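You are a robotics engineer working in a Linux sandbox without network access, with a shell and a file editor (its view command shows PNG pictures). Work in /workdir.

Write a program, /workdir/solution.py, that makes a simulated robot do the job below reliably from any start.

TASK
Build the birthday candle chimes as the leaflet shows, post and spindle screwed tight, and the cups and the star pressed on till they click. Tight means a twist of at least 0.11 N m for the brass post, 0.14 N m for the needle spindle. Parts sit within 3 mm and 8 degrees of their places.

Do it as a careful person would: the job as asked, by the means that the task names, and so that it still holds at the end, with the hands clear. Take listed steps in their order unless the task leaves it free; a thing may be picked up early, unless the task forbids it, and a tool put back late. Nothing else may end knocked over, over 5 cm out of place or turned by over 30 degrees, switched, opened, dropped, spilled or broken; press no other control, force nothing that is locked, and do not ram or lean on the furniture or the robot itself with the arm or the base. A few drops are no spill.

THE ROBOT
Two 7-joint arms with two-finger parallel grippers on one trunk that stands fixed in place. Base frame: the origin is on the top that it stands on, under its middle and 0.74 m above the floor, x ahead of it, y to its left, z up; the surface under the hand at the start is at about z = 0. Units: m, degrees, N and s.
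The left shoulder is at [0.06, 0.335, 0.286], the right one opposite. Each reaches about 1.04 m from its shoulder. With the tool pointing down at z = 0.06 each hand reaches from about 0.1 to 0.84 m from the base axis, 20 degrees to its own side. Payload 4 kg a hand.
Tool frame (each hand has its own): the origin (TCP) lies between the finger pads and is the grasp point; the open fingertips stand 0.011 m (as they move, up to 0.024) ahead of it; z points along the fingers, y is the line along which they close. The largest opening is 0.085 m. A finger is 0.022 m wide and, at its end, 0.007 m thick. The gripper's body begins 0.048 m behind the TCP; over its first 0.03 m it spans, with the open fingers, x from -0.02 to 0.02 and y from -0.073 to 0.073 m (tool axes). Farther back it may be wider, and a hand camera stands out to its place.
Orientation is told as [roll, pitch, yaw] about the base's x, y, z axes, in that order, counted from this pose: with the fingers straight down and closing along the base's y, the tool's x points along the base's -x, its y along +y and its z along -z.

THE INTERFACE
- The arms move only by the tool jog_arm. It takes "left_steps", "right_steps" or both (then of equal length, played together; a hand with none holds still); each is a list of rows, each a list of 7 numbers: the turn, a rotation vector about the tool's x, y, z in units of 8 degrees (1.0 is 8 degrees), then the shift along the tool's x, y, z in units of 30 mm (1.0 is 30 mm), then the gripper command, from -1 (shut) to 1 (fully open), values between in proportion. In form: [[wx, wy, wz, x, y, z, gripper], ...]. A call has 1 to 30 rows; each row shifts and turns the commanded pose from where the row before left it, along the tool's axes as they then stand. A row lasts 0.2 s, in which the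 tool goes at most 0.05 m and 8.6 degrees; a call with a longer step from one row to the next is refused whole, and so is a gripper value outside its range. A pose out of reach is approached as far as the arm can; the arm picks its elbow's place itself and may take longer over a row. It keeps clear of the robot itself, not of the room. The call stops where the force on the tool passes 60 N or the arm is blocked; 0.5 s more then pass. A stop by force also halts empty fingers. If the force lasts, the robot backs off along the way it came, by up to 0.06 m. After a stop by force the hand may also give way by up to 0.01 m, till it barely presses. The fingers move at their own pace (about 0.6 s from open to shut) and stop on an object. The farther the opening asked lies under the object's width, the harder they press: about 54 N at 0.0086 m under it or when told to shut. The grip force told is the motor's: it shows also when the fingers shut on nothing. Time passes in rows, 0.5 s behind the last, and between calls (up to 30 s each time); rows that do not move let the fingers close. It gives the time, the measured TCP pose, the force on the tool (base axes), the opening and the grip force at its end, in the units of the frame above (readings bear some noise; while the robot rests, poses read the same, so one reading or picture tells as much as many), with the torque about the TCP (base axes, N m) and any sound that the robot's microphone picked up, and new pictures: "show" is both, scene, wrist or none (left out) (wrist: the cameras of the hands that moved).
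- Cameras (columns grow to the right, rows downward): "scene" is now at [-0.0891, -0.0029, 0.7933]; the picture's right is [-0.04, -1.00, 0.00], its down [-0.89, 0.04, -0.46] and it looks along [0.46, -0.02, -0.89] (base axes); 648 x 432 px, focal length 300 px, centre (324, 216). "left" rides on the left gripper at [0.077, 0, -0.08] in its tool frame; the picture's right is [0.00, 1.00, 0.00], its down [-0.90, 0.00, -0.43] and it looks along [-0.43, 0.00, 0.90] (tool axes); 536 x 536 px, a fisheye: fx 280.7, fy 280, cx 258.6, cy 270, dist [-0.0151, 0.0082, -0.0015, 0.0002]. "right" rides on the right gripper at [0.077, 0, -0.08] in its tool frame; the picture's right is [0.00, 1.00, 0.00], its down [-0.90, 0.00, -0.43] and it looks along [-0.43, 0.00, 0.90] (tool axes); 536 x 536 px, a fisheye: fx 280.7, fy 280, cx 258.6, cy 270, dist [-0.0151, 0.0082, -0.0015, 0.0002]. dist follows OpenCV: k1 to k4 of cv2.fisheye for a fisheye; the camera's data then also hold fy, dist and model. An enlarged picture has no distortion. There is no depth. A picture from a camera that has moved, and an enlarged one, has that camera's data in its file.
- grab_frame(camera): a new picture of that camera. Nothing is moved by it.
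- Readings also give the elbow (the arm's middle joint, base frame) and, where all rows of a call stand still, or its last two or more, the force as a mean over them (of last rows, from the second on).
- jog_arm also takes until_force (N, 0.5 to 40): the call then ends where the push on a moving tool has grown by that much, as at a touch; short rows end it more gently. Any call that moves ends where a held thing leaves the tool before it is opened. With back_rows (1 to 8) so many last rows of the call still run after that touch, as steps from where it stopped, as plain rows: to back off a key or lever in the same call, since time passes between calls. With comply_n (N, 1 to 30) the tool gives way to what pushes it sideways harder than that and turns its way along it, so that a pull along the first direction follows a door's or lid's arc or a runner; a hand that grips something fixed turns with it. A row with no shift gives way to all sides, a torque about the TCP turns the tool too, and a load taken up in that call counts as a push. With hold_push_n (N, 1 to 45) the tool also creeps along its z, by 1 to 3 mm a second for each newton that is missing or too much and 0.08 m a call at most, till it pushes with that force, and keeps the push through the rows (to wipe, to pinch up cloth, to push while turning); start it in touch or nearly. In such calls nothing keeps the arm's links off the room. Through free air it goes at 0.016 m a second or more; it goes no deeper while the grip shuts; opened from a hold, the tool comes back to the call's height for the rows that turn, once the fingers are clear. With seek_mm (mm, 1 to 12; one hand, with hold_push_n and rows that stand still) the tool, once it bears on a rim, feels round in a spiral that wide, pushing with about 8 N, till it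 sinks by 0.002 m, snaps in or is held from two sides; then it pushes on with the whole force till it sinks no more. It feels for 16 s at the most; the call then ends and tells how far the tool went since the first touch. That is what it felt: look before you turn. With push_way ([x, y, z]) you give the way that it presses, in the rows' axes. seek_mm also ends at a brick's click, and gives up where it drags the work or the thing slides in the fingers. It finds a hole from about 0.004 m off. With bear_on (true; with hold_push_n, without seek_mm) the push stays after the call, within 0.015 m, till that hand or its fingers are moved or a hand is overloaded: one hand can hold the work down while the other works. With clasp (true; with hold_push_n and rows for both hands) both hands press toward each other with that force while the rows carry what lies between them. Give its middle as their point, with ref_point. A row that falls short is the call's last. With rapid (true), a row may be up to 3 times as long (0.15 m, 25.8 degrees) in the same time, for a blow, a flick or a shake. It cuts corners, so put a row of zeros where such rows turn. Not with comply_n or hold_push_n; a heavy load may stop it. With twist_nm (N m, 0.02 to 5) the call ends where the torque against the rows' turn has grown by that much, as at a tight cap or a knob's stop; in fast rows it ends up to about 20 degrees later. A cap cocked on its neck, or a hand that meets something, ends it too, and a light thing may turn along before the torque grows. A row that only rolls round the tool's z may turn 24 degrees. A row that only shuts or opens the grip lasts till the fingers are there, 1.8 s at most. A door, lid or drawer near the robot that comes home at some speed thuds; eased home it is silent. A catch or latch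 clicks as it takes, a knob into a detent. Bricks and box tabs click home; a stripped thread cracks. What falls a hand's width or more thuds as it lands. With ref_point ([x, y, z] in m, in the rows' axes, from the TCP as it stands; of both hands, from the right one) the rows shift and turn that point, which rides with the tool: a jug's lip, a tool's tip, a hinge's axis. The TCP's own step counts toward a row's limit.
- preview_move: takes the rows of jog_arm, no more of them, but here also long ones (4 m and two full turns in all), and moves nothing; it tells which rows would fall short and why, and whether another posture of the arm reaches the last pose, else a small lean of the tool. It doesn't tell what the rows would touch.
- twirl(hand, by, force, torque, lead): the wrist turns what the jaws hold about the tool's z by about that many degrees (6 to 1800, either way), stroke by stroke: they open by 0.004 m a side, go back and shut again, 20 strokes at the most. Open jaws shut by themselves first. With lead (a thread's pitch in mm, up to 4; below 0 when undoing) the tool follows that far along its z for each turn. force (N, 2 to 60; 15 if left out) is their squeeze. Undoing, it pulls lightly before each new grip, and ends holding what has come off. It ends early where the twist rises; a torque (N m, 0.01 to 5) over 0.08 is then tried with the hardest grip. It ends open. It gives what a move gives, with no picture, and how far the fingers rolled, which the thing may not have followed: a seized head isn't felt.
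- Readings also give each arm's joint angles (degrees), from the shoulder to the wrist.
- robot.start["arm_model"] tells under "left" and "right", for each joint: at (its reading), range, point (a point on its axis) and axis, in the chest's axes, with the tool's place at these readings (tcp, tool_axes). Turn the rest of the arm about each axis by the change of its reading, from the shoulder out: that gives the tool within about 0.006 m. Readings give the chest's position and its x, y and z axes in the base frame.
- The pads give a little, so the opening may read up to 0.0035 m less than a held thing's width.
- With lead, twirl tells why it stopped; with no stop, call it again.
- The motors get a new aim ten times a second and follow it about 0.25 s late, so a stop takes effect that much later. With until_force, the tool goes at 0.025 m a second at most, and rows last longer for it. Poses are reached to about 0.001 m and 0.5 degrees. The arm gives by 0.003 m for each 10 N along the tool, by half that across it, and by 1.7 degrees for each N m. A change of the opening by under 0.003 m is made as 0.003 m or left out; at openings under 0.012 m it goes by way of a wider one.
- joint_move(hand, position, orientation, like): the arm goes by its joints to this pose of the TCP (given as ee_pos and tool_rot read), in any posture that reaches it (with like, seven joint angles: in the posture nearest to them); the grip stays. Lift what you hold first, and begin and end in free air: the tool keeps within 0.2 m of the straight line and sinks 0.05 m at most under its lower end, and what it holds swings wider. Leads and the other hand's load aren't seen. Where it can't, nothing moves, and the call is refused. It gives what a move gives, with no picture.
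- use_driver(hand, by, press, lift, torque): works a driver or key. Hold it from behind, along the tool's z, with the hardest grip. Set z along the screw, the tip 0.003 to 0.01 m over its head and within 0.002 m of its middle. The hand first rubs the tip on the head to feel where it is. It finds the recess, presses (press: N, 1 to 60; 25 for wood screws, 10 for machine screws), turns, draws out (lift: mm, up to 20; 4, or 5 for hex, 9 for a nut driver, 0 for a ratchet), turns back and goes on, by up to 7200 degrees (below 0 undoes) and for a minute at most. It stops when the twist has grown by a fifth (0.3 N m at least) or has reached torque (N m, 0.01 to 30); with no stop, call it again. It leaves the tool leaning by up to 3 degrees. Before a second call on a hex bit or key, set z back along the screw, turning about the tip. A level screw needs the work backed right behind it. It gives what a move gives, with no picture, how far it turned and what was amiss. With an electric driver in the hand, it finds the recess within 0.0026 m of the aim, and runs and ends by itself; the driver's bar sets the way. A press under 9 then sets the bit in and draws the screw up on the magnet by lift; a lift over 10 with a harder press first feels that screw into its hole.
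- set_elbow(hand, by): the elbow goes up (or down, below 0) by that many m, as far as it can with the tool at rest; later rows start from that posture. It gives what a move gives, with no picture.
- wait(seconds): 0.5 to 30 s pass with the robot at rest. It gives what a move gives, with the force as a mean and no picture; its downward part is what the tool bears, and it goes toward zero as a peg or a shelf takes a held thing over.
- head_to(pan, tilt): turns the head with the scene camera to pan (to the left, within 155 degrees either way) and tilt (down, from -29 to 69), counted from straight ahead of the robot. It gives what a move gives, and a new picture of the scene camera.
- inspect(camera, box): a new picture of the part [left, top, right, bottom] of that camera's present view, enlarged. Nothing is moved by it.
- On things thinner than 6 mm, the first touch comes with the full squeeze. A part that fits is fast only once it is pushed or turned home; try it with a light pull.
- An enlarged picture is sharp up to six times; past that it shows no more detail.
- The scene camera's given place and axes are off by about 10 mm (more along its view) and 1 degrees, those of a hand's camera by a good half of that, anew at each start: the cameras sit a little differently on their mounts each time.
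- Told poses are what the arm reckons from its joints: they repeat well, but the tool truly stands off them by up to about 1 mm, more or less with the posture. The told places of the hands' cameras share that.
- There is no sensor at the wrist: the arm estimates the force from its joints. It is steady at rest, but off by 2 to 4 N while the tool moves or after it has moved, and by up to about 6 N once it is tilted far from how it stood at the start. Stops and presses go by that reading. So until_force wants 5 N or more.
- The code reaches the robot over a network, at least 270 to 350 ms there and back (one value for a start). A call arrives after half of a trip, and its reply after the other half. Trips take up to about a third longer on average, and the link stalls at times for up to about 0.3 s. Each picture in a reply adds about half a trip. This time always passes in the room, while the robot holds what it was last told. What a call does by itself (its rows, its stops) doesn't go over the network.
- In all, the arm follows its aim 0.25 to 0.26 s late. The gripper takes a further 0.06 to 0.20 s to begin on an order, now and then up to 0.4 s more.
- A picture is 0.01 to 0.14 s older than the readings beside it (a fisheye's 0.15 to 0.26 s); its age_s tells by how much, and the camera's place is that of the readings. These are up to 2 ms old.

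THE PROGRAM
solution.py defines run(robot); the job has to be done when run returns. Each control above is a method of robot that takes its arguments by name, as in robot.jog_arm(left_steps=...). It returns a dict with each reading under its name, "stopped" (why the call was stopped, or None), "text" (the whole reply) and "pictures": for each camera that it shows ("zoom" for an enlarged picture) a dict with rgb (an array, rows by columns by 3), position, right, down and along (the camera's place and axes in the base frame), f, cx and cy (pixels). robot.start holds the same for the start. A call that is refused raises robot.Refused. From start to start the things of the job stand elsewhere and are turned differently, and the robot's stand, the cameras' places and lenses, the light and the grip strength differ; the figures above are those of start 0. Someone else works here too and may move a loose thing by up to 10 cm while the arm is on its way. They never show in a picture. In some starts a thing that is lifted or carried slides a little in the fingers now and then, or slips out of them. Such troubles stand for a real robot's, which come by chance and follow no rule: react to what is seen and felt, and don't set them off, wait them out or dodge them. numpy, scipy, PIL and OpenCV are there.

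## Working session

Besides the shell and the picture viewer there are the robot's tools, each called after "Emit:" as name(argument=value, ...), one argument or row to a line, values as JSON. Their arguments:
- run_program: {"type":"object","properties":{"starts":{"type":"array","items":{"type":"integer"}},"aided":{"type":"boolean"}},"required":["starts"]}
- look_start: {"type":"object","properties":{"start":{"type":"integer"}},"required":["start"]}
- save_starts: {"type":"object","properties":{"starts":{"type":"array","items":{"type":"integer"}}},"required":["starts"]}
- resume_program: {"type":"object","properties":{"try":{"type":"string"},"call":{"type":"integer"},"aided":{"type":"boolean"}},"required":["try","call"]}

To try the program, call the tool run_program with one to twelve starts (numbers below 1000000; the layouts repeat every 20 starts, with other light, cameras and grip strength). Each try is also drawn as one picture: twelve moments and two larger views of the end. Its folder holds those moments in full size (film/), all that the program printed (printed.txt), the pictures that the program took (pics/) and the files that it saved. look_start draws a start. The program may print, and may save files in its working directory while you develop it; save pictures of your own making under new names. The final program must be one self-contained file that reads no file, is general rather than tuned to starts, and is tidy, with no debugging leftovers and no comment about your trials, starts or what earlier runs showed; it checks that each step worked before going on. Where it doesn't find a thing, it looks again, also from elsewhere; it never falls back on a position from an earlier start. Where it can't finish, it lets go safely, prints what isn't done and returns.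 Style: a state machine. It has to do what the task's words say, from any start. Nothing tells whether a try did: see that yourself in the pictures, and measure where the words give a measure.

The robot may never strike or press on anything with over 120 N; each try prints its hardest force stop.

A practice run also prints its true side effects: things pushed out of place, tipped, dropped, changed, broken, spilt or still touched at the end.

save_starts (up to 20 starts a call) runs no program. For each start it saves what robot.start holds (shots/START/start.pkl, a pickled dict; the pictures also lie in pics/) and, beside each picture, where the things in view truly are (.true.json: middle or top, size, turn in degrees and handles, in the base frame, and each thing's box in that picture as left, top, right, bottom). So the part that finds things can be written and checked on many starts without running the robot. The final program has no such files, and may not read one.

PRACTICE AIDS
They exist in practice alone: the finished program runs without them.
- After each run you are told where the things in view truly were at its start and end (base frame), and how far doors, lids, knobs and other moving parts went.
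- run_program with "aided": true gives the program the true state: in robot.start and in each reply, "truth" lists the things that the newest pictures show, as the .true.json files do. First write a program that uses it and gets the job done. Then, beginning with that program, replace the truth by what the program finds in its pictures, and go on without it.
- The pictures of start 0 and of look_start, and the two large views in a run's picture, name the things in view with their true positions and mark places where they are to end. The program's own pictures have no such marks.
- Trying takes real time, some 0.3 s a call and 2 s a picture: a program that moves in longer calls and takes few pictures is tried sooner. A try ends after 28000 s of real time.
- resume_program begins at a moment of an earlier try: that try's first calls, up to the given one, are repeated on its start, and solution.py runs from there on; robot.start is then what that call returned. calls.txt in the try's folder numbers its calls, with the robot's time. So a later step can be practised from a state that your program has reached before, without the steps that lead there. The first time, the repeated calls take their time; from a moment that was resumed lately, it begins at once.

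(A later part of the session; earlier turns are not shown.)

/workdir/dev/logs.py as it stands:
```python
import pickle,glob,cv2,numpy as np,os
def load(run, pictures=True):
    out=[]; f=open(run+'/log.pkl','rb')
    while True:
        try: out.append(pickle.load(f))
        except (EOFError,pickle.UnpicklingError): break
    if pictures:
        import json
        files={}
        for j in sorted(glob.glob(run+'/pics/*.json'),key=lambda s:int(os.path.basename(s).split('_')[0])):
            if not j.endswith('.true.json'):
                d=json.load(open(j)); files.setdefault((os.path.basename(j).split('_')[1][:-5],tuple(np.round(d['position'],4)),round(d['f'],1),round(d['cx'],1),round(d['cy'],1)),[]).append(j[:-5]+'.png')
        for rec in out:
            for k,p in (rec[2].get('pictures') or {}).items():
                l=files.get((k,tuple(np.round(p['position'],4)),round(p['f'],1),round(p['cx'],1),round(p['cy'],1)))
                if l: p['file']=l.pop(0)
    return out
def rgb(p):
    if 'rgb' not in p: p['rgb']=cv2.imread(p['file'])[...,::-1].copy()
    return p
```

```bash
cd /workdir; cat dev/harness.py dev/build.py dev/calls.py dev/base.py dev/view.py; cat runs/021_start22/printed.txt | tail -40
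```

```text
# ---- development harness ----
import pickle as _pickle, time as _time, base64 as _b64, zlib as _zlib, traceback as _tb
_KINDS = {k.name: k for k in (BASE, BRACKET, WHEEL, POST, CANDLE, BELL, CUP, SPINDLE, STAR, BOARD, RACK)}
class _Stop(BaseException): pass
class Recorder:
    def __init__(self, robot):
        self._robot, self.start, self.Refused = robot, robot.start, robot.Refused
        self._file = open('log.pkl', 'wb'); self.time, self.calls = robot.start.get('time', 0), 0; self._note('start', {}, robot.start)
    def _note(self, name, args, reply):
        slim = dict(reply)
        if slim.get('pictures'):
            slim['pictures'] = {k: {a: b for a, b in p.items() if a != 'rgb'} for k, p in slim['pictures'].items()}
        _pickle.dump((name, args, slim, _time.time(), _time.process_time()), self._file); self._file.flush()
    def __getattr__(self, name):
        def call(**args):
            self.calls += 1
            try:
                reply = getattr(self._robot, name)(**args)
            except self.Refused as refusal:
                self._note(name, args, {'refused': str(refusal)}); raise
            self.time = reply.get('time', self.time)
            self._note(name, args, reply)
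            return reply
        return call
def _snap(job):
    ix = lambda t: job.things.index(t) if t in job.things else None
    seat = lambda s: s and (STEPS.index(s.step), ix(s.carrier), s.number)
    return dict(things=[(t.kind.name, t.pose.copy(), seat(t.seat), t.fast, t.moves) for t in job.things], part=ix(job.part), seat=seat(job.seat),
                arm=job.arms.index(job.arm), cards=np.float32(job.cards) if len(job.cards) != getattr(job, '_n', -1) else None, surveys=job.surveys,
                chosen=job.chosen and (job.chosen.cost, tuple(job.chosen.grip), job.chosen.grasp, job.chosen.place), lay=job.lay,
                arms=[dict(camera=a.camera, opening=a.opening, held=a.held, load=ix(a.load), calibrated=a.calibrated, pose=a.pose) for a in job.arms])
def _restore(job, s):
    job.things = [Thing(_KINDS[k], p, None, f, n) for k, p, _, f, n in s['things']]
    seat = lambda q: q and Seat(STEPS[q[0]], job.things[q[1]], q[2])
    for t, q in zip(job.things, s['things']): t.seat = seat(q[2])
    get = lambda i: None if i is None else job.things[i]
    job.base, job.part, job.seat, job.arm, job.cards, job.surveys, job.lay = job.things[0], get(s['part']), seat(s['seat']), job.arms[s['arm']], s['cards'], s['surveys'], s['lay']
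    if s['chosen']: job.chosen = Plan(s['chosen'][0], job.arm, Grip(*s['chosen'][1]), *s['chosen'][2:])
    for a, q in zip(job.arms, s['arms']): a.camera, a.opening, a.held, a.load, a.calibrated = q['camera'], q['opening'], q['held'], get(q['load']), q['calibrated']
def run(robot):
    resume = _RESUME and _pickle.loads(_zlib.decompress(_b64.b64decode(_RESUME)))
    if resume:
        robot.start = dict(robot.wait(seconds=0.5)); robot.start['pictures'] = {h: robot.grab_frame(camera=h)['pictures'][h] for h in ('left', 'right')}
    rec = Recorder(robot); job = Job(rec); trace = open('trace.txt', 'w'); G = globals(); fit0, look0 = fit, Arm.look; scores = []; count = [0]
    names = {k.shape: n for n, k in _KINDS.items()}
    def fit1(shape, expected, prior, views, others=(), reach=4 * MM):
        found = fit0(shape, expected, prior, views, others, reach)
        scores.append((names.get(shape, 'base'), expected, found.pose, found.score, [getattr(v, 'number', None) for v in views]))
        return found
    def look1(arm, spot, span):
        view = look0(arm, spot, span); view.number = rec.calls
        rec._note('#view', {}, dict(number=view.number, pose=view.pose, focal=view.focal, centre=view.centre, tool=arm.pose, width=arm.width)); return view
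    G['fit'], Arm.look = fit1, look1
    for st in State:
        name = st.name.lower()
        if hasattr(job, name):
            def f(name=name, g=getattr(job, name)):
                t0, c0, p0, result = rec.time, rec.calls, _time.process_time(), None; scores.clear()
                if name != 'finish' and (count[0] >= _TROUBLES or rec.time > _UNTIL): raise _Stop
                try:
                    result = g(); return result
                except (Trouble, rec.Refused) as e:
                    count[0] += 1; result = f'TROUBLE {e}'; raise
                finally:
                    rec._note('#state', {}, dict(name=name, result=str(result), snap=_snap(job), fits=list(scores), calls=(c0, rec.calls))); job._n = len(job.cards)
                    shown = ' '.join(f'{s[0][:3]}{s[3]:.2f}' for s in scores[-7:])
                    cost = f'cost {job.chosen.cost:.1f}{"*" * (job.chosen.place is None)}' if name == 'plan' and job.chosen else ''
                    print(f'{t0:5.0f} #{c0:<4d}{job.arm.side[0]} {name:9s}{job.part.kind.name if job.part else "":8s} cpu{_time.process_time() - p0:4.1f} {cost}{shown} -> {str(result).replace("State.", "")}', file=trace, flush=True)
            setattr(job, name, f)
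    if resume:
        _restore(job, resume[0]); first, real = resume[1], job.calibrate
        def begin():
            job.calibrate = real; return State[first]
        job.calibrate = begin
    try: job.run()
    except _Stop: print('dev stop')
    except Exception: print(_tb.format_exc()[-700:])
    print(f'end {rec.time:.0f}s', ' '.join(f'{s.kind.name[:3]}{len(job.in_place(s))}' for s in STEPS))
"""build.py [dev TROUBLES UNTIL [RUN STATE_INDEX]]"""
import sys,glob,pickle,zlib,base64; sys.path.insert(0,'/workdir/dev')
src=''.join(open(f).read() for f in sorted(glob.glob('/workdir/dev/src/*.py')))
a=sys.argv[1:]
if a:
    resume=None
    if len(a)>3:
        from logs import load
        S=[r[2] for r in load(glob.glob(f'/workdir/runs/{a[3]}*')[0],False) if r[0]=='#state']
        k=max(i for i,s in enumerate(S) if s['calls'][1]<=int(a[4])); snap=S[k]['snap']; snap['cards']=[s['snap']['cards'] for s in S[:k+1] if s['snap']['cards'] is not None][-1]
        nxt=a[5] if len(a)>5 else S[k]['result'].split('.')[1] if S[k]['result'].startswith('State') else 'RECOVER'
        resume=base64.b64encode(zlib.compress(pickle.dumps((snap,nxt)))).decode(); print('resume after',S[k]['name'],S[k]['calls'],'->',nxt)
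    src+=open('/workdir/dev/harness.py').read()+f'_TROUBLES, _UNTIL, _RESUME = {a[1]}, {a[2]}, {resume!r}\n'
open('/workdir/solution.py','w').write(src); compile(src,'solution.py','exec'); print(len(src.splitlines()),'lines')
"""calls.py RUN first last [t]"""
import sys,glob,re; sys.path.insert(0,'/workdir/dev')
from logs import load
import numpy as np
np.set_printoptions(suppress=True,linewidth=200)
def find(run): return glob.glob(f'/workdir/runs/{run}*')[0] if '_' not in run else glob.glob(f'/workdir/runs/*_start{run.split("_")[1]}')[-1] if run[0]=='_' else f'/workdir/runs/{run}'
def calls(run):
    out=[]
    for r in load(find(run),False):
        if r[0][0]!='#': out.append(r)
    return out
if __name__=='__main__':
    C=calls(sys.argv[1]); a,b=map(int,sys.argv[2:4])
    for n in range(a,min(b+1,len(C))):
        name,args,r=C[n][:3]; h=args.get('hand') or args.get('camera') or ('left' if 'left_steps' in args else 'right')
        rows=np.array(args.get(h+'_steps',np.zeros((0,7)))); opts={k:(np.round(v,2).tolist()) for k,v in args.items() if not k.endswith('steps') and k not in('hand','camera','box','push_way')}
        s=f'{n} {name[:7]} {h[0]} '
        if len(rows): s+=f'{len(rows)}r d={np.round(rows[:,3:6].sum(0)*30,1).tolist()} w={np.round(rows[:,:3].sum(0)*8,1).tolist()} g{(rows[-1,6]+1)*42.5:.1f} '
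        s+=str(opts or '').replace("'","")
        if h+'_ee_pos' in r: s+=f" t{r['time']:.0f} p={np.round(np.array(r[h+'_ee_pos'])*1e3,1).tolist()} r={r[h+'_tool_rot']} F={r[h+'_contact_force']} Tz={r[h+'_ft_torque'][2]} w{r[h+'_width']*1e3:.1f}/{r[h+'_finger_force']:.0f}"
        if r.get('stopped'): s+=' STOP '+r['stopped'][:70]
        if 'refused' in r: s+=' REFUSED '+r['refused'][:200]
        m=re.search('heard:.*',r.get('text','')); s+=' '+m.group(0)[:60] if m else ''
        if name=='preview_move': s+=r.get('text','')[:40 if 'every row' in r.get('text','') else 260].replace('\n',' ')
        print(s.replace(', ',' '))
        if len(sys.argv)>4: print('    ',' | '.join(l for l in r.get('text','').split('\n') if not re.match(r'(left|right|chest|head|time)',l))[:500])
exec(open('/workdir/dev/view.py').read().split("if __name__")[0])
for d in sorted(glob.glob(f'/workdir/runs/{sys.argv[1]}*')):
    L=Log(d.split('/')[-1]); T={}
    for n,(name,args,r) in enumerate(L.calls):
        for t in r.get('truth') or []:
            if 'chime base' in t['name']: T[n]=np.r_[np.array(t['centre'][:2])*1e3,t['yaw']]
    if not T: continue
    last=T[min(T)]; out=[]
    for q in L.states:
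        ns=[n for n in T if n<=q['calls'][1]]; now=T[max(ns)] if ns else last; dd=now-last; dd[2]=wrap(dd[2])
        p=q['snap']['things'][0][1] if q['snap']['things'] else None
        if norm(dd[:2])>2.5 or abs(dd[2])>2:
            part=q['snap']['things'][q['snap']['part']][0][:3] if q['snap']['part'] is not None else ''
            out.append(f"{q['name'][:5]}-{part}#{q['calls'][0]} {norm(dd[:2]):.0f}mm {dd[2]:.0f}°")
        last=now
    print(d[-2:],'; '.join(out))
"""view.py RUN out first last : overlays of the best fit of each kind on the pictures of those calls"""
exec(open('/workdir/dev/data.py').read())
from calls import find
KINDS={k.name:k for k in (BASE,BRACKET,WHEEL,POST,CANDLE,BELL,CUP,SPINDLE,STAR,BOARD,RACK)}
class Log:
    def __init__(s,run):
        s.dir=find(run); s.calls=[]; s.views={}; s.states=[]; cards=None
        for name,args,r,*_ in load(s.dir):
            if name=='#view': s.views[r['number']]=r
            elif name=='#state':
                cards=r['snap']['cards'] if r['snap']['cards'] is not None else cards; r['snap']['cards']=cards; s.states.append(r)
            else: s.calls.append((name,args,r))
    def view(s,n):
        v=s.views[n]; V=View(rgb(s.calls[n][2]['pictures']['zoom'])['rgb'],v['pose'],v['focal'],v['centre'],[(Hand(v['width'],v['width']),v['tool'])]); V.number=n; return V
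    def state(s,n): return next(q for q in s.states if q['calls'][0]<n<=q['calls'][1])
    def before(s,n): return [q for q in s.states if q['calls'][1]<n][-1]
    def things(s,n):
        q=s.before(n)['snap']; T=[Thing(KINDS[k],p,None,f,b) for k,p,_,f,b in q['things']]
        for t,(_,_,seat,_,_) in zip(T,q['things']): t.seat=seat and Seat(STEPS[seat[0]],T[seat[1]],seat[2])
        return T
    def job(s,n):
        class R: start=None; Refused=Exception
        R.start=dict(s.calls[0][2]); R.start['pictures']={h:dict(p,rgb=np.zeros((536,536,3))) for h,p in R.start['pictures'].items()}
        job=Job(R); q=s.before(n)['snap']; job.things=T=s.things(n); get=lambda i:None if i is None else T[i]
        job.base,job.part,job.cards,job.arm,job.lay=T[0],get(q['part']),q['cards'],job.arms[q['arm']],q['lay']
        job.seat=q['seat'] and Seat(STEPS[q['seat'][0]],T[q['seat'][1]],q['seat'][2])
        last=[r for _,_,r in s.calls[:s.before(n)['calls'][1]+1] if 'left_ee_pos' in r][-1]
        for a,d in zip(job.arms,q['arms']): a.note(last); a.camera,a.opening,a.held,a.load,a.calibrated=d['camera'],d['opening'],d['held'],get(d['load']),d['calibrated']
        return job
    def picture(s,n):
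        v=s.view(n); im=v.rgb[...,::-1].copy(); best={}
        for k,e,p,sc,ns in s.state(n)['fits']:
            if n in ns and (k not in best or sc>=best[k][1] or s.state(n)['name']=='approach'): best[k]=(p,sc)
        for k,(p,sc) in best.items(): overlay(KINDS[k].shape,p,v,im,gap=7*norm(p[:3,3]-v.eye)/v.focal)
        cv2.putText(im,f"{n} {s.state(n)['name']} "+' '.join(f'{k}{sc:.2f}' for k,(p,sc) in best.items()),(4,18),0,0.6,(255,255,255),2); return im
if __name__=='__main__':
    L=Log(sys.argv[1]); ns=[int(x) for x in sys.argv[3:]]; ns=[n for n in L.views if ns[0]<=n<=ns[1]] if len(ns)==2 else ns
    mont([L.picture(n) for n in ns],sys.argv[2],min(len(ns),4 if len(ns)>6 else 3),400 if len(ns)>6 else 500)
insert: the cup does not go in
insert: the cup does not go in
insert: the cup does not go in
insert: the cup does not go in
insert: the cup does not go in
insert: the cup does not go in
Not done: cup, 4 of 4.
Not done: candle, 4 of 4.
Not done: bracket, 1 of 1.
Not done: spindle, 1 of 1.
Not done: bell, 2 of 2.
Not done: wheel, 1 of 1.
Not done: star, 1 of 1.
end 1082s pos1 cup0 can0 bra0 spi0 bel0 whe0 sta0
```

```bash
cd /workdir; export OMP_NUM_THREADS=1; python3 dev/base.py 021; python3 dev/base.py 020; grep -n "screw\|tighten" runs/021_start22/trace.txt runs/021_start30/trace.txt runs/021_start35/trace.txt runs/021_start33/trace.txt
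```

```text
22 screw-pos#89 1mm -7°; tight-pos#120 1mm -3°
24 screw-spi#464 3mm 0°
29 
30 screw-pos#90 8mm -22°; screw-pos#134 33mm -20°; screw-pos#167 37mm -19°
32 screw-pos#89 2mm -5°
33 
34 
35 tight-spi#523 0mm -29°
36 tight-spi#522 1mm -28°
37 screw-pos#93 4mm -6°
38 screw-pos#91 1mm -4°
39 screw-pos#90 3mm -5°; tight-pos#120 0mm -3°
t0 screw-spi#463 3mm 0°
t1 screw-pos#85 3mm -4°; screw-spi#449 4mm -1°
11 
t3 
t5 
t6 
t7 
t8 
runs/021_start22/trace.txt:12:  168 #89  r screw    post     cpu 0.7 pos0.78 -> TIGHTEN
runs/021_start22/trace.txt:13:  241 #120 r tighten  post     cpu 1.7 pos0.78 -> CHOOSE
runs/021_start30/trace.txt:12:  175 #90  r screw    post     cpu 0.7 pos0.80 -> TIGHTEN
runs/021_start30/trace.txt:13:  247 #121 r tighten  post     cpu 5.4 bas0.69 bas0.69 bas0.69 bas0.70 bas0.70 bas0.75 bas0.70 -> TROUBLE the post is not where it was
runs/021_start30/trace.txt:16:  279 #134 r screw    post     cpu 0.6 pos0.83 -> TROUBLE the fingers closed to 19 mm instead of 22 mm
runs/021_start30/trace.txt:19:  319 #153 r screw    post     cpu 4.2 bas0.71 bas0.71 bas0.72 bas0.72 bas0.73 bas0.79 bas0.72 -> TROUBLE the post is not where it was
runs/021_start30/trace.txt:22:  348 #167 r screw    post     cpu 0.6 pos0.84 -> TROUBLE the fingers closed to 19 mm instead of 22 mm
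runs/021_start30/trace.txt:25:  388 #187 r screw    post     cpu 4.7 bas0.74 bas0.74 bas0.72 bas0.74 bas0.72 bas0.78 bas0.72 -> TROUBLE the post is not where it was
runs/021_start30/trace.txt:28:  420 #201 r screw    post     cpu 0.8 pos0.82 -> TIGHTEN
runs/021_start30/trace.txt:29:  493 #231 r tighten  post     cpu 1.4 pos0.83 -> CHOOSE
runs/021_start35/trace.txt:12:  170 #90  r screw    post     cpu 0.7 pos0.84 -> TIGHTEN
runs/021_start35/trace.txt:13:  244 #121 r tighten  post     cpu 1.7 pos0.84 -> CHOOSE
runs/021_start35/trace.txt:103:  890 #467 r screw    spindle  cpu 0.6 spi0.73 -> TIGHTEN
runs/021_start35/trace.txt:104: 1031 #523 r tighten  spindle  cpu 1.4 spi0.76 -> CHOOSE
runs/021_start33/trace.txt:12:  171 #89  r screw    post     cpu 0.7 pos0.80 -> TIGHTEN
runs/021_start33/trace.txt:13:  245 #120 r tighten  post     cpu 1.7 pos0.83 -> CHOOSE
runs/021_start33/trace.txt:126: 1073 #544 r screw    spindle  cpu 0.7 spi0.73 -> TIGHTEN
runs/021_start33/trace.txt:127: 1216 #600 r tighten  spindle  cpu 1.3 spi0.78 -> CHOOSE
```

```bash
cd /workdir; cat dev/twists.py; ls runs/021_start22 | head; ls runs/021_start22/film | head -20; head -c 1500 runs/021_start22/calls.txt
```

```text
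exec(open('/workdir/dev/view.py').read().split("if __name__")[0])
def pose(r,h): return frame(r[h+'_ee_pos'],rot('xyz',r[h+'_tool_rot']))@DOWN
for run in sys.argv[1:]:
  for d in sorted(glob.glob(f'/workdir/runs/{run}*')):
    L=Log(d.split('/')[-1])
    for q in L.states:
        if q['name'] in('tighten','screw'):
            k,p=q['snap']['things'][q['snap']['part']][:2]; h=('left','right')[q['snap']['arm']]; out=[]
            for name,args,r in L.calls[q['calls'][0]+1:q['calls'][1]+1]:
                if name=='jog_arm' and h+'_steps' in args:
                    rows=args[h+'_steps']; t=(np.array(r[h+'_ft_torque'])+np.cross(np.array(r[h+'_ee_pos'])-p[:3,3],r[h+'_contact_force']))[2]; g=r[h+'_finger_force']>5
                    if q['name']=='screw' and len(rows)>10 and g: out.append(f'{t:.2f}')
                    if q['name']=='tighten' and len(rows)==1: out.append(('*' if g else '')+f'{t:.2f}')
            print(d[-7:],k[:4],q['name'][:2],' '.join(out))
calls.txt
film
film.png
log.pkl
pics
printed.txt
solution.py
trace.txt
00_0s.png
01_46s.png
02_70s.png
03_138s.png
04_177s.png
05_254s.png
06_315s.png
07_458s.png
08_566s.png
09_804s.png
10_942s.png
11_1082s.png
1 0.3 s preview_move
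2 7.2 s jog_arm
3 8.2 s jog_arm
4 8.7 s preview_move
5 15.6 s jog_arm
6 16.7 s jog_arm
7 17.0 s inspect
8 17.6 s inspect
9 18.2 s inspect
10 18.7 s inspect
11 20.5 s preview_move
12 23.6 s jog_arm
13 23.9 s inspect
14 24.5 s preview_move
15 27.6 s jog_arm
16 27.9 s inspect
17 28.6 s preview_move
18 31.6 s jog_arm
19 32.0 s inspect
20 32.6 s preview_move
21 35.7 s jog_arm
22 36.1 s inspect
23 39.5 s preview_move
24 45.6 s jog_arm
25 46.0 s preview_move
26 52.9 s jog_arm
27 54.0 s jog_arm
28 54.3 s inspect
29 55.0 s preview_move
30 58.0 s jog_arm
31 58.4 s inspect
32 59.1 s preview_move
33 62.1 s jog_arm
34 62.5 s inspect
35 63.1 s preview_move
36 66.2 s jog_arm
37 66.6 s inspect
38 70.1 s preview_move
39 73.2 s jog_arm
40 73.6 s inspect
41 74.2 s inspect
42 74.7 s inspect
43 75.3 s inspect
44 75.9 s preview_move
45 79.0 s jog_arm
46 79.3 s inspect
47 79.9 s inspect
48 80.5 s inspect
49 81.0 s inspect
50 81.6 s preview_move
51 84.7 s jog_arm
52 85.1 s preview_move
53 88.2 s jog_arm
54 88.5 s inspect
55 89.1 s inspect
56 89.6 s inspect
57 90.2 s inspect
58 90.8 s preview_move
59 93.9 s jog_arm
60 94.3 s inspect
61 94.8 s inspect
62 95.3 s inspect
63 95.9 s inspect
64 126.4 s preview_move
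65 129.6 s jog_arm
66 129.9 s inspect
67 131.3 s inspect
68 132.2 s inspect
69 138.1 s preview_move
70 138.5 s preview_move
71 140.0 s jog_arm
72 140.5 s preview_move
73 143.7 s jog_arm
74 144.1 s inspect
75 148.8 s jog_arm
76 150.0 s jog_arm
77 151.9 s jog_arm
78 152.5 s pr
```

```bash
cd /workdir; export OMP_NUM_THREADS=1; python3 dev/calls.py 021_start30 78 122; python3 dev/twists.py 021 | cut -c1-260
```

```text
78 jog_arm r 5r d=[-7.9 0.1 -28.9] w=[0.0 -0.0 0.0] g16.0  t159 p=[274.7 -251.7 127.5] r=[0.1 -15.2 148.8] F=[-2.0 0.5 -2.4] Tz=-0.07 w21.7/46
79 preview r 13r d=[-73.3 -147.0 -25.6] w=[-10.2 0.2 -39.7] g16.0 every row is in reach
80 jog_arm r 14r d=[-73.3 -147.0 -25.6] w=[-10.2 0.2 -39.7] g16.0  t163 p=[241.7 -98.2 169.9] r=[-0.2 -15.2 -170.3] F=[-0.5 -0.5 -3.3] Tz=-0.02 w21.7/46
81 inspect r 
82 jog_arm r 3r d=[8.5 0.1 31.3] w=[0.0 0.0 -0.0] g16.0  t165 p=[241.2 -98.7 136.9] r=[-0.2 -15.2 -170.3] F=[-0.5 0.9 -1.8] Tz=0.19 w21.7/47
83 inspect r 
84 inspect r 
85 jog_arm r 2r d=[4.1 0.2 11.6] w=[-0.6 -0.1 0.2] g16.0  t168 p=[242.5 -98.8 125.1] r=[0.5 -14.9 -170.5] F=[-0.6 -0.3 -1.1] Tz=0.09 w21.7/46
86 jog_arm r 1r d=[-0.3 -0.1 0.6] w=[0.0 -0.4 -0.0] g16.0  t169 p=[242.5 -98.8 124.7] r=[0.7 -15.6 -170.6] F=[-1.1 -0.1 -1.2] Tz=0.14 w21.7/47
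87 jog_arm r 11r d=[3.9 -0.2 15.6] w=[0.2 0.3 -0.1] g16.0 {until_force: 6} t172 p=[242.5 -98.4 114.0] r=[0.3 -15.4 -170.0] F=[0.3 1.0 -2.8] Tz=0.18 w21.7/46 STOP stopped in row 9 (right hand): the force on the tool changed by as muc
88 jog_arm r 1r d=[0.0 0.0 0.0] w=[0.0 0.0 0.0] g30.7  t173 p=[242.5 -98.4 114.0] r=[0.3 -15.4 -170.0] F=[-0.2 0.7 0.1] Tz=0.19 w30.4/0
89 jog_arm r 3r d=[0.0 -0.0 -35.0] w=[-0.0 -0.0 -0.0] g30.7  t175 p=[251.9 -97.2 148.4] r=[0.3 -15.3 -170.0] F=[1.1 -1.0 -0.3] Tz=-0.21 w30.4/0
90 inspect r 
91 jog_arm r 1r d=[0.0 0.0 0.0] w=[0.0 0.0 0.0] g31.0  t176 p=[251.7 -97.1 148.0] r=[0.3 -15.4 -170.0] F=[1.1 -1.1 -0.3] Tz=-0.21 w30.4/0
92 preview r 4r d=[-18.1 0.3 -2.5] w=[-1.9 15.3 -16.1] g31.0 every row is in reach
93 jog_arm r 6r d=[-18.8 -0.3 -2.9] w=[-1.9 15.3 -16.1] g31.0  t179 p=[238.9 -98.7 154.7] r=[0.0 0.1 -154.0] F=[-0.8 -0.8 -1.3] Tz=0.14 w30.4/0
94 inspect r 
95 jog_arm r 15r d=[0.1 0.1 35.2] w=[0.0 -0.1 -0.2] g31.0 {until_force: 8} t184 p=[239.2 -98.7 118.7] r=[0.0 0.0 -154.0] F=[-1.9 -1.2 -0.5] Tz=0.12 w30.4/0
96 jog_arm r 8r d=[0.0 0.0 0.0] w=[0.0 0.0 -172.0] g31.0  t187 p=[239.7 -98.8 118.8] r=[0.1 0.0 18.4] F=[-1.1 -2.5 -1.5] Tz=0.01 w30.4/0
97 jog_arm r 1r d=[0.6 0.2 0.1] w=[0.1 0.0 -0.0] g31.0  t188 p=[238.5 -98.8 118.9] r=[0.0 0.0 18.3] F=[-0.6 -2.7 -1.6] Tz=0.06 w30.4/0
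98 jog_arm r 1r d=[0.0 0.0 0.0] w=[0.0 0.0 0.0] g19.0  t189 p=[238.7 -99.0 119.0] r=[0.0 0.0 18.3] F=[-0.5 -3.1 -1.6] Tz=0.05 w22.0/22
99 jog_arm r 13r d=[0.0 0.0 1.0] w=[0.0 0.0 280.0] g19.0  t194 p=[238.0 -99.4 117.3] r=[0.0 0.2 98.1] F=[-2.1 -4.4 -0.2] Tz=0.02 w22.0/22
100 jog_arm r 1r d=[0.0 0.0 0.0] w=[0.0 0.0 0.0] g31.0  t195 p=[238.8 -99.0 118.1] r=[0.0 0.1 98.0] F=[-1.9 0.4 -0.2] Tz=-0.06 w31.3/0
101 jog_arm r 10r d=[0.0 0.0 0.0] w=[0.0 0.0 -215.2] g31.0  t199 p=[239.0 -98.6 118.1] r=[0.0 -0.3 -46.4] F=[-0.9 2.3 -2.4] Tz=0.01 w31.3/0
102 jog_arm r 1r d=[-0.2 -0.1 0.0] w=[0.0 0.3 0.0] g31.0  t200 p=[238.5 -98.9 117.9] r=[-0.2 -0.3 -46.5] F=[-0.6 1.9 -2.1] Tz=0.01 w31.3/0
103 jog_arm r 1r d=[0.0 0.0 0.0] w=[0.0 0.0 0.0] g19.0  t201 p=[238.4 -99.5 117.8] r=[-0.1 0.2 -46.5] F=[-1.4 1.8 -2.9] Tz=-0.05 w21.7/18
104 jog_arm r 13r d=[0.0 0.0 1.0] w=[0.0 0.0 280.0] g19.0  t206 p=[238.1 -100.2 115.9] r=[0.3 0.0 33.3] F=[-2.9 -4.1 -1.5] Tz=-0.01 w21.7/17
105 jog_arm r 1r d=[0.0 0.0 0.0] w=[0.0 0.0 0.0] g31.0  t208 p=[238.2 -100.2 115.9] r=[0.3 0.0 32.9] F=[-0.2 -0.3 -1.9] Tz=0.01 w31.3/0
106 jog_arm r 12r d=[0.0 0.0 0.0] w=[0.0 0.0 -273.4] g31.0  t212 p=[239.4 -99.0 117.4] r=[0.0 0.2 -53.0] F=[0.3 0.2 -1.1] Tz=-0.06 w31.3/0
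107 jog_arm r 1r d=[0.4 -0.1 -0.1] w=[-0.0 -0.2 0.0] g31.0  t213 p=[237.8 -99.2 117.2] r=[-0.2 0.1 -53.3] F=[0.9 0.5 -1.1] Tz=-0.02 w31.3/0
108 jog_arm r 1r d=[0.0 0.0 0.0] w=[0.0 0.0 0.0] g19.0  t215 p=[237.4 -99.7 117.0] r=[-0.4 -0.2 -53.3] F=[-2.4 -1.0 -0.6] Tz=0.08 w21.7/17
109 jog_arm r 13r d=[0.0 0.0 1.0] w=[0.0 0.0 280.0] g19.0  t219 p=[237.7 -98.2 114.3] r=[0.2 -0.1 26.6] F=[-1.2 0.5 -2.7] Tz=-0.01 w21.7/22
110 jog_arm r 1r d=[0.0 0.0 0.0] w=[0.0 0.0 0.0] g31.0  t220 p=[237.9 -98.9 116.0] r=[-0.1 -0.1 27.0] F=[2.4 -0.9 -1.8] Tz=-0.08 w30.7/0
111 jog_arm r 12r d=[0.0 0.0 0.0] w=[0.0 0.0 -278.5] g31.0  t225 p=[238.7 -98.5 115.8] r=[0.1 0.0 -54.3] F=[0.1 0.0 -2.1] Tz=0.0 w30.7/0
112 jog_arm r 1r d=[-0.4 0.1 -1.1] w=[0.1 0.0 0.0] g31.0  t226 p=[238.6 -99.2 116.8] r=[0.1 -0.1 -54.6] F=[-0.2 0.1 -1.7] Tz=0.0 w30.7/0
113 jog_arm r 1r d=[0.0 0.0 0.0] w=[0.0 0.0 0.0] g19.0  t227 p=[238.8 -99.1 116.8] r=[0.1 -0.1 -54.6] F=[-0.1 0.0 -1.5] Tz=0.01 w22.0/23
114 jog_arm r 13r d=[0.0 0.0 1.0] w=[0.0 0.0 280.0] g19.0  t231 p=[238.8 -99.7 116.9] r=[0.0 0.0 24.9] F=[1.2 -2.9 -2.5] Tz=-0.17 w21.7/24
115 jog_arm r 1r d=[0.0 0.0 0.0] w=[0.0 0.0 0.0] g31.0  t233 p=[238.9 -99.6 116.9] r=[0.0 0.0 24.7] F=[-0.5 1.6 -2.6] Tz=-0.24 w31.3/0
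116 jog_arm r 12r d=[0.0 0.0 0.0] w=[0.0 0.0 -282.6] g31.0  t237 p=[239.6 -98.9 116.6] r=[-0.3 0.0 -51.8] F=[0.9 -0.5 0.3] Tz=0.0 w31.3/0
117 jog_arm r 1r d=[0.4 -0.3 0.3] w=[-0.3 -0.0 -0.0] g31.0  t238 p=[238.2 -99.2 116.0] r=[0.4 -0.2 -52.0] F=[0.7 -0.3 -0.5] Tz=0.02 w31.3/0
118 jog_arm r 1r d=[0.0 0.0 0.0] w=[0.0 0.0 0.0] g19.0  t240 p=[236.4 -100.8 116.0] r=[-0.1 -0.3 -51.9] F=[-1.8 -3.5 1.1] Tz=-0.07 w22.0/22
119 jog_arm r 13r d=[0.0 0.0 1.0] w=[0.0 0.0 280.0] g19.0  t244 p=[236.7 -97.1 114.7] r=[0.0 -0.3 28.3] F=[-2.7 -1.3 0.0] Tz=0.16 w21.7/22
120 jog_arm r 1r d=[0.0 0.0 0.0] w=[0.0 0.0 0.0] g31.0  t245 p=[238.0 -99.2 114.7] r=[0.1 -0.3 28.2] F=[-0.7 -1.1 -0.3] Tz=-0.06 w30.7/0
121 jog_arm r 4r d=[0.0 0.0 -60.0] w=[-0.0 -0.0 0.0] g31.0  t247 p=[237.9 -99.6 174.7] r=[0.0 -0.3 28.3] F=[-0.1 -0.9 -1.2] Tz=-0.19 w30.7/0
122 jog_arm r 9r d=[-1.2 0.0 -225.3] w=[0.0 0.0 0.0] g31.0  t251 p=[238.0 -98.6 400.1] r=[0.0 -0.3 28.3] F=[-0.1 0.3 -1.5] Tz=-0.08 w30.7/0
start22 post sc -0.04 -0.03 0.00 0.02 0.03
start22 post ti 0.04 -0.11 -0.04 -0.09 -0.04 *0.05 *0.28 *0.37 *0.43 0.01
start24 post sc 0.04 0.02 -0.08 -0.13 -0.10
start24 post ti -0.02 -0.02 -0.09 -0.12 -0.14 *-0.11 *0.23 *0.14 *0.10 *0.20 *0.37 -0.11
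start24 spin sc -0.04 -0.15 -0.04 -0.07 -0.08 0.09 0.04 -0.06 0.04 -0.04
start24 spin ti -0.09 -0.03 0.05 0.10 0.16 -0.03 *-0.02 *0.25 *0.30 *0.21 *0.31 *0.30 *0.45 0.12
start29 post sc -0.02 -0.01 0.03 0.11 -0.02
start29 post ti -0.02 -0.05 -0.04 -0.04 -0.01 *-0.01 *0.09 *0.15 *0.31 *0.39 0.01
start29 spin sc 0.08 0.02 -0.01 0.06 -0.07 0.02 0.05 0.05 -0.08 0.01
start29 spin ti -0.07 -0.10 -0.02 0.01 0.10 0.09 *0.14 *0.32 *0.40 *0.36 0.08
start30 post sc 0.02 -0.01 -0.01 -0.17 0.17
start30 post ti 
start30 post sc 0.18
start30 post sc 
start30 post sc 0.10
start30 post sc 
start30 post sc 0.08 -0.03 0.02 -0.03 -0.01
start30 post ti 0.01 -0.18 -0.13 -0.09 -0.14 *-0.13 *-0.01 *0.06 *0.34 *0.28 -0.11
start32 post sc 0.09 -0.04 0.02 0.06 0.03
start32 post ti -0.06 -0.05 0.10 0.06 0.10 *0.11 *0.41 *0.35 *0.30 0.02
start32 spin sc -0.02 -0.09 -0.04 -0.16 -0.15 -0.10 -0.06 -0.26 -0.03 -0.03
start32 spin ti -0.15 -0.18 -0.23 -0.18 -0.22 -0.21 *-0.25 *0.01 *-0.03 *0.24 -0.08 -0.08
start33 post sc -0.03 0.13 0.10 0.09 0.22
start33 post ti -0.02 -0.09 -0.04 -0.01 0.09 *0.06 *0.46 *0.58 *0.48 0.10
start33 spin sc 0.07 0.12 0.09 0.05 -0.04 0.03 0.05 0.10 0.05 0.05
start33 spin ti 0.01 0.10 0.06 0.18 0.15 0.16 *0.11 *0.33 *0.36 *0.56 0.19
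start34 post sc 0.05 0.03 0.32 0.06 0.32
start34 post ti 0.22 0.25 0.11 0.16 0.28 *0.16 *0.44 *0.35 *0.53 *0.33 *0.51 0.10
start34 spin sc 0.19 0.16 0.22 0.12 0.20 0.23 0.17 0.29 0.29 0.07
start34 spin ti 0.06 0.31 0.15 0.18 0.25 0.42 *0.32 *0.40 *0.54 *0.28 *0.32 *0.55 *0.52 *0.60 0.16
start35 post sc 0.00 -0.01 -0.03 0.02 0.18
start35 post ti -0.06 -0.06 -0.03 -0.04 -0.05 *-0.07 *0.40 *0.32 *0.22 -0.08
start35 spin sc -0.03 -0.09 0.00 -0.03 -0.01 0.02 -0.04 0.12 0.06 0.00
start35 spin ti -0.07 -0.10 -0.08 0.02 -0.09 0.00 *0.01 *0.25 *0.17 *0.16 *-0.07 *-0.01 *-0.02 *0.01 *-0.00 *-0.03 *0.03 *0.02 *-0.02 0.13 -0.16 -0.12 -0.05 0.06 -0.10 -0.05 *-0.02 *0.12 *0.19 *0.23 *0.20 *0.10 *0.21 *0.26 *0.30 0.10
start36 post sc 0.05 0.07 0.02 -0.05 -0.04
start36 post ti -0.10 -0.02 -0.01 -0.08 -0.01 *0.05 *0.36 *0.22 *0.10 -0.02
start36 spin sc -0.06 -0.17 -0.05 -0.03 0.00 -0.07 -0.06 -0.12 -0.11 -0.07
start36 spin ti -0.12 -0.23 -0.07 -0.09 -0.28 -0.11 *-0.13 *-0.06 *0.08 *0.03 *0.05 *-0.20 *-0.06 *-0.08 *-0.04 *0.03 *0.21 *0.02 *0.08 0.07 0.12 0.01 0.02 -0.11 -0.16 -0.16 *-0.13 *0.14 *0.24 *0.26 -0.05
start37 post sc -0.03 0.03 0.05 0.18 0.05
start37 post ti 0.08 0.05 -0.00 -0.01 -0.05 *-0.03 *0.28 *0.24 *0.12 *0.35 *0.39 0.15
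start37 spin sc -0.06 -0.07 0.02 -0.15 -0.12 -0.03 0.02 0.03 -0.03 -0.10
start37 spin ti -0.11 -0.11 -0.14 -0.07 -0.08 -0.03 *-0.03 *0.01 *-0.07 *0.04 *0.03 *0.13 *0.20 *0.16 *0.21 -0.23
start38 post sc 0.21 0.21 0.15 0.09 0.07
start38 post ti 0.05 -0.04 0.32 0.22 0.10 *0.11 *0.52 *0.38 *0.25 -0.01
start38 spin sc 0.15 0.13 -0.06 0.05 0.12 0.09 -0.03 0.25 0.15 0.06
start38 spin ti 0.04 0.04 0.08 -0.02 0.15 0.01 *-0.04 *0.13 *0.29 *0.25 *0.35 *0.49 0.14
start39 post sc -0.06 -0.25 -0.08 0.01 0.06
start39 post ti 0.00 -0.17 -0.21 -0.26 -0.27 *-0.21 *-0.06 *-0.21 *-0.22 *-0.21 *-0.07 *-0.13 *-0.02 *-0.06 *-0.19 *-0.24 *-0.12 *-0.06 -0.39 0.01 -0.19 -0.16 -0.19 -0.21 *-0.17 *-0.01 *0.03 *0.09 *0.12 -0.09
```

```bash
cd /workdir; export OMP_NUM_THREADS=1; grep -l twirl runs/*/calls.txt; for r in $(grep -l twirl runs/*/calls.txt | cut -d/ -f2); do echo $r; python3 dev/calls.py $r 0 2000 t 2>/dev/null | grep -A1 " twirl " | cut -c1-520 | head -12; done | head -70
```

```text
runs/008_start0/calls.txt
runs/009_start0/calls.txt
runs/010_start0/calls.txt
runs/011_start0/calls.txt
runs/012_start0/calls.txt
runs/013_start0/calls.txt
runs/014_start0/calls.txt
runs/015_start0/calls.txt
runs/016_start0/calls.txt
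runs/017_start0/calls.txt
008_start0
009_start0
010_start0
011_start0
012_start0
013_start0
014_start0
015_start0
016_start0
017_start0
```

```bash
cd /workdir; export OMP_NUM_THREADS=1; grep -c twirl runs/*/calls.txt | grep -v ":0"; ls runs/008_start0 runs/017_start0; grep -h -i -A3 "twirl" runs/008_start0/printed.txt runs/009_start0/printed.txt runs/01[0-7]_start0/printed.txt | cut -c1-400 | head -60; grep -n "twirl" -B3 -A10 runs/008_start0/solution.py | head -80
```

```text
runs/008_start0/calls.txt:4
runs/009_start0/calls.txt:9
runs/010_start0/calls.txt:3
runs/011_start0/calls.txt:3
runs/012_start0/calls.txt:3
runs/013_start0/calls.txt:8
runs/014_start0/calls.txt:8
runs/015_start0/calls.txt:8
runs/016_start0/calls.txt:8
runs/017_start0/calls.txt:8
runs/008_start0:
calls.txt
film
film.png
h0.pkl
h0.png
h1.pkl
h1.png
h2.pkl
h2.png
h3.pkl
h3.png
h4.pkl
h4.png
over.pkl
over.png
pics
printed.txt
screwed.pkl
screwed.png
solution.py
touch.pkl
touch.png

runs/017_start0:
board0.pkl
board0.png
board1.pkl
board1.png
calls.txt
film
film.png
h.pkl
h.png
pics
printed.txt
solution.py
star0.pkl
star0.png
star_done.pkl
star_done.png
star_fit.png
star_free.pkl
star_free.png
star_grip.pkl
star_grip.png
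star_held.pkl
star_held.png
star_heldfit.png
star_over.pkl
star_over.png
star_pre.pkl
star_pre.png
star_pressed.pkl
star_pressed.png
star_top.pkl
star_top.png
star_touch.pkl
star_touch.png
wheel_over.pkl
wheel_over.png
wheel_touch.pkl
wheel_touch.png
twirl 87.6 [0.2165, 0.0499, 0.1057] [-0.1, 0.2, 139.6] F [-0.1, 0.9, -1.4] T [-0.27, 0.01, -0.04] w 0.0324 0.1 fingers rolled: 1030.0 | strokes: 6
   truth blue chime base [0.216, 0.05, 0.019] 171.0 0 [0.0, 0.038]
   truth brass post [0.216, 0.05, 0.075] -48.0 0 [0.026, 0.123]
twirl 101.6 [0.2164, 0.05, 0.1054] [0.0, 0.3, 157.7] F [1.1, 0.6, -1.3] T [-0.21, 0.11, -0.04] w 0.0324 0.1 fingers rolled: 32.0 | strokes: 2 | stopped: the twist at the wrist rose to the torque asked for
   truth blue chime base [0.216, 0.05, 0.019] 171.0 0 [0.0, 0.038]
   truth brass post [0.216, 0.05, 0.075] -90.0 0 [0.026, 0.123]
the twist at the wrist rose to the torque asked for
twirl 113.8 [0.2163, 0.05, 0.1054] [0.0, 0.3, 154.9] F [1.6, 0.7, -1.2] T [-0.03, 0.14, 0.01] w 0.0324 0.0 fingers rolled: 1.0 | strokes: 2 | stopped: the twist at the wrist rose to the torque asked for
   truth blue chime base [0.216, 0.05, 0.019] 171.0 0 [0.0, 0.038]
   truth brass post [0.216, 0.05, 0.075] -93.0 0 [0.026, 0.123]
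the twist at the wrist rose to the torque asked for
twirl 126.1 [0.2161, 0.0501, 0.1054] [-0.1, 0.3, 152.1] F [-0.5, 1.6, -2.9] T [-0.33, -0.06, 0.01] w 0.0324 0.0 fingers rolled: 1.0 | strokes: 2 | stopped: the twist at the wrist rose to the torque asked for
   truth blue chime base [0.216, 0.05, 0.019] 171.0 0 [0.0, 0.038]
   truth brass post [0.216, 0.05, 0.075] -93.0 0 [0.026, 0.123]
the twist at the wrist rose to the torque asked for
--
twirl 0.2 113.4 [0.2164, 0.0498, 0.1052] [0.0, 0.2, 149.1] F [-0.1, 0.9, -1.0] T [-0.08, -0.07, -0.02] w 0.0324 0.0 fingers rolled: 2.0 | strokes: 2 | stopped: the twist at the wrist rose to the torque asked for
   truth blue chime base [0.216, 0.05, 0.019] 171.0 0 [0.0, 0.038]
   truth brass post [0.216, 0.05, 0.075] -95.0 0 [0.026, 0.123]
twirl 0.25 126.4 [0.2163, 0.0498, 0.1052] [0.0, 0.2, 138.6] F [1.0, 2.2, -2.3] T [-0.32, 0.09, -0.07] w 0.0324 0.3 fingers rolled: 2.0 | strokes: 2 | stopped: the twist at the wrist rose to the torque asked for
   truth blue chime base [0.216, 0.05, 0.019] 171.0 0 [0.0, 0.038]
   truth brass post [0.216, 0.05, 0.075] -95.0 0 [0.026, 0.123]
twirl 0.3 139.2 [0.216, 0.0501, 0.1051] [-0.1, 0.1, 129.2] F [-0.8, 2.5, -1.5] T [-0.38, -0.13, 0.1] w 0.0324 0.1 fingers rolled: 2.0 | strokes: 2 | stopped: the twist at the wrist rose to the torque asked for
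   truth blue chime base [0.216, 0.05, 0.019] 171.0 0 [0.0, 0.038]
   truth brass post [0.216, 0.05, 0.075] -96.0 0 [0.026, 0.123]
twirl 0.4 153.8 [0.2162, 0.05, 0.1052] [-0.1, 0.1, 91.7] F [-0.7, 3.4, -1.3] T [-0.47, -0.13, -0.01] w 0.0324 0.0 fingers rolled: 32.0 | strokes: 2 | stopped: the twist at the wrist rose to the torque asked for
   truth blue chime base [0.216, 0.05, 0.019] 171.0 0 [0.0, 0.038]
   truth brass post [0.216, 0.05, 0.075] -96.0 0 [0.026, 0.123]
twirl 0.5 180.2 [0.2163, 0.0503, 0.1051] [-0.1, 0.1, 91.8] F [-0.5, 1.7, -0.8] T [-0.29, -0.13, -0.05] w 0.0324 0.0 fingers rolled: 120.0 | strokes: 3
   truth blue chime base [0.216, 0.05, 0.019] 171.0 0 [0.0, 0.038]
   truth brass post [0.216, 0.05, 0.075] -97.0 0 [0.026, 0.123]
twirl 0.7 198.3 [0.2162, 0.0497, 0.105] [-0.1, -0.1, 92.1] F [1.0, 1.0, -0.8] T [-0.08, 0.02, 0.01] w 0.0324 0.1 fingers rolled: 120.0 | strokes: 2
   truth blue chime base [0.216, 0.05, 0.019] 171.0 0 [0.0, 0.038]
   truth brass post [0.216, 0.05, 0.075] -97.0 0 [0.026, 0.123]
twirl 1.0 214.5 [0.2163, 0.0491, 0.105] [0.0, -0.2, 92.5] F [1.4, 0.8, -1.9] T [-0.16, 0.13, -0.01] w 0.0324 0.0 fingers rolled: 120.0 | strokes: 2
   truth blue chime base [0.216, 0.05, 0.019] 171.0 0 [0.0, 0.038]
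   truth brass post [0.216, 0.05, 0.075] -97.0 0 [0.026, 0.123]
99-    R.say('touch',R.go(up(D,-0.015),step=0.001,until_force=6)); R.zoom(B+[0,0,0.05],0.09,'touch')
100-    show_truth(x.head(B,0.25,'h0'),['post','base'])
101-    for i in range(4):
102:        rep=x.up(robot.twirl(hand='right',by=1800,force=20,torque=0.16,lead=1.0)); R.say('twirl',rep)
103-        show_truth(x.head(B,0.25,f'h{i+1}'),['post','base'])
104-        if rep['stopped']: print(rep['stopped'])
105-    R.aim=R.pose; R.zoom(B+[0,0,0.05],0.09,'screwed')
106-    print(rep['text'])
```

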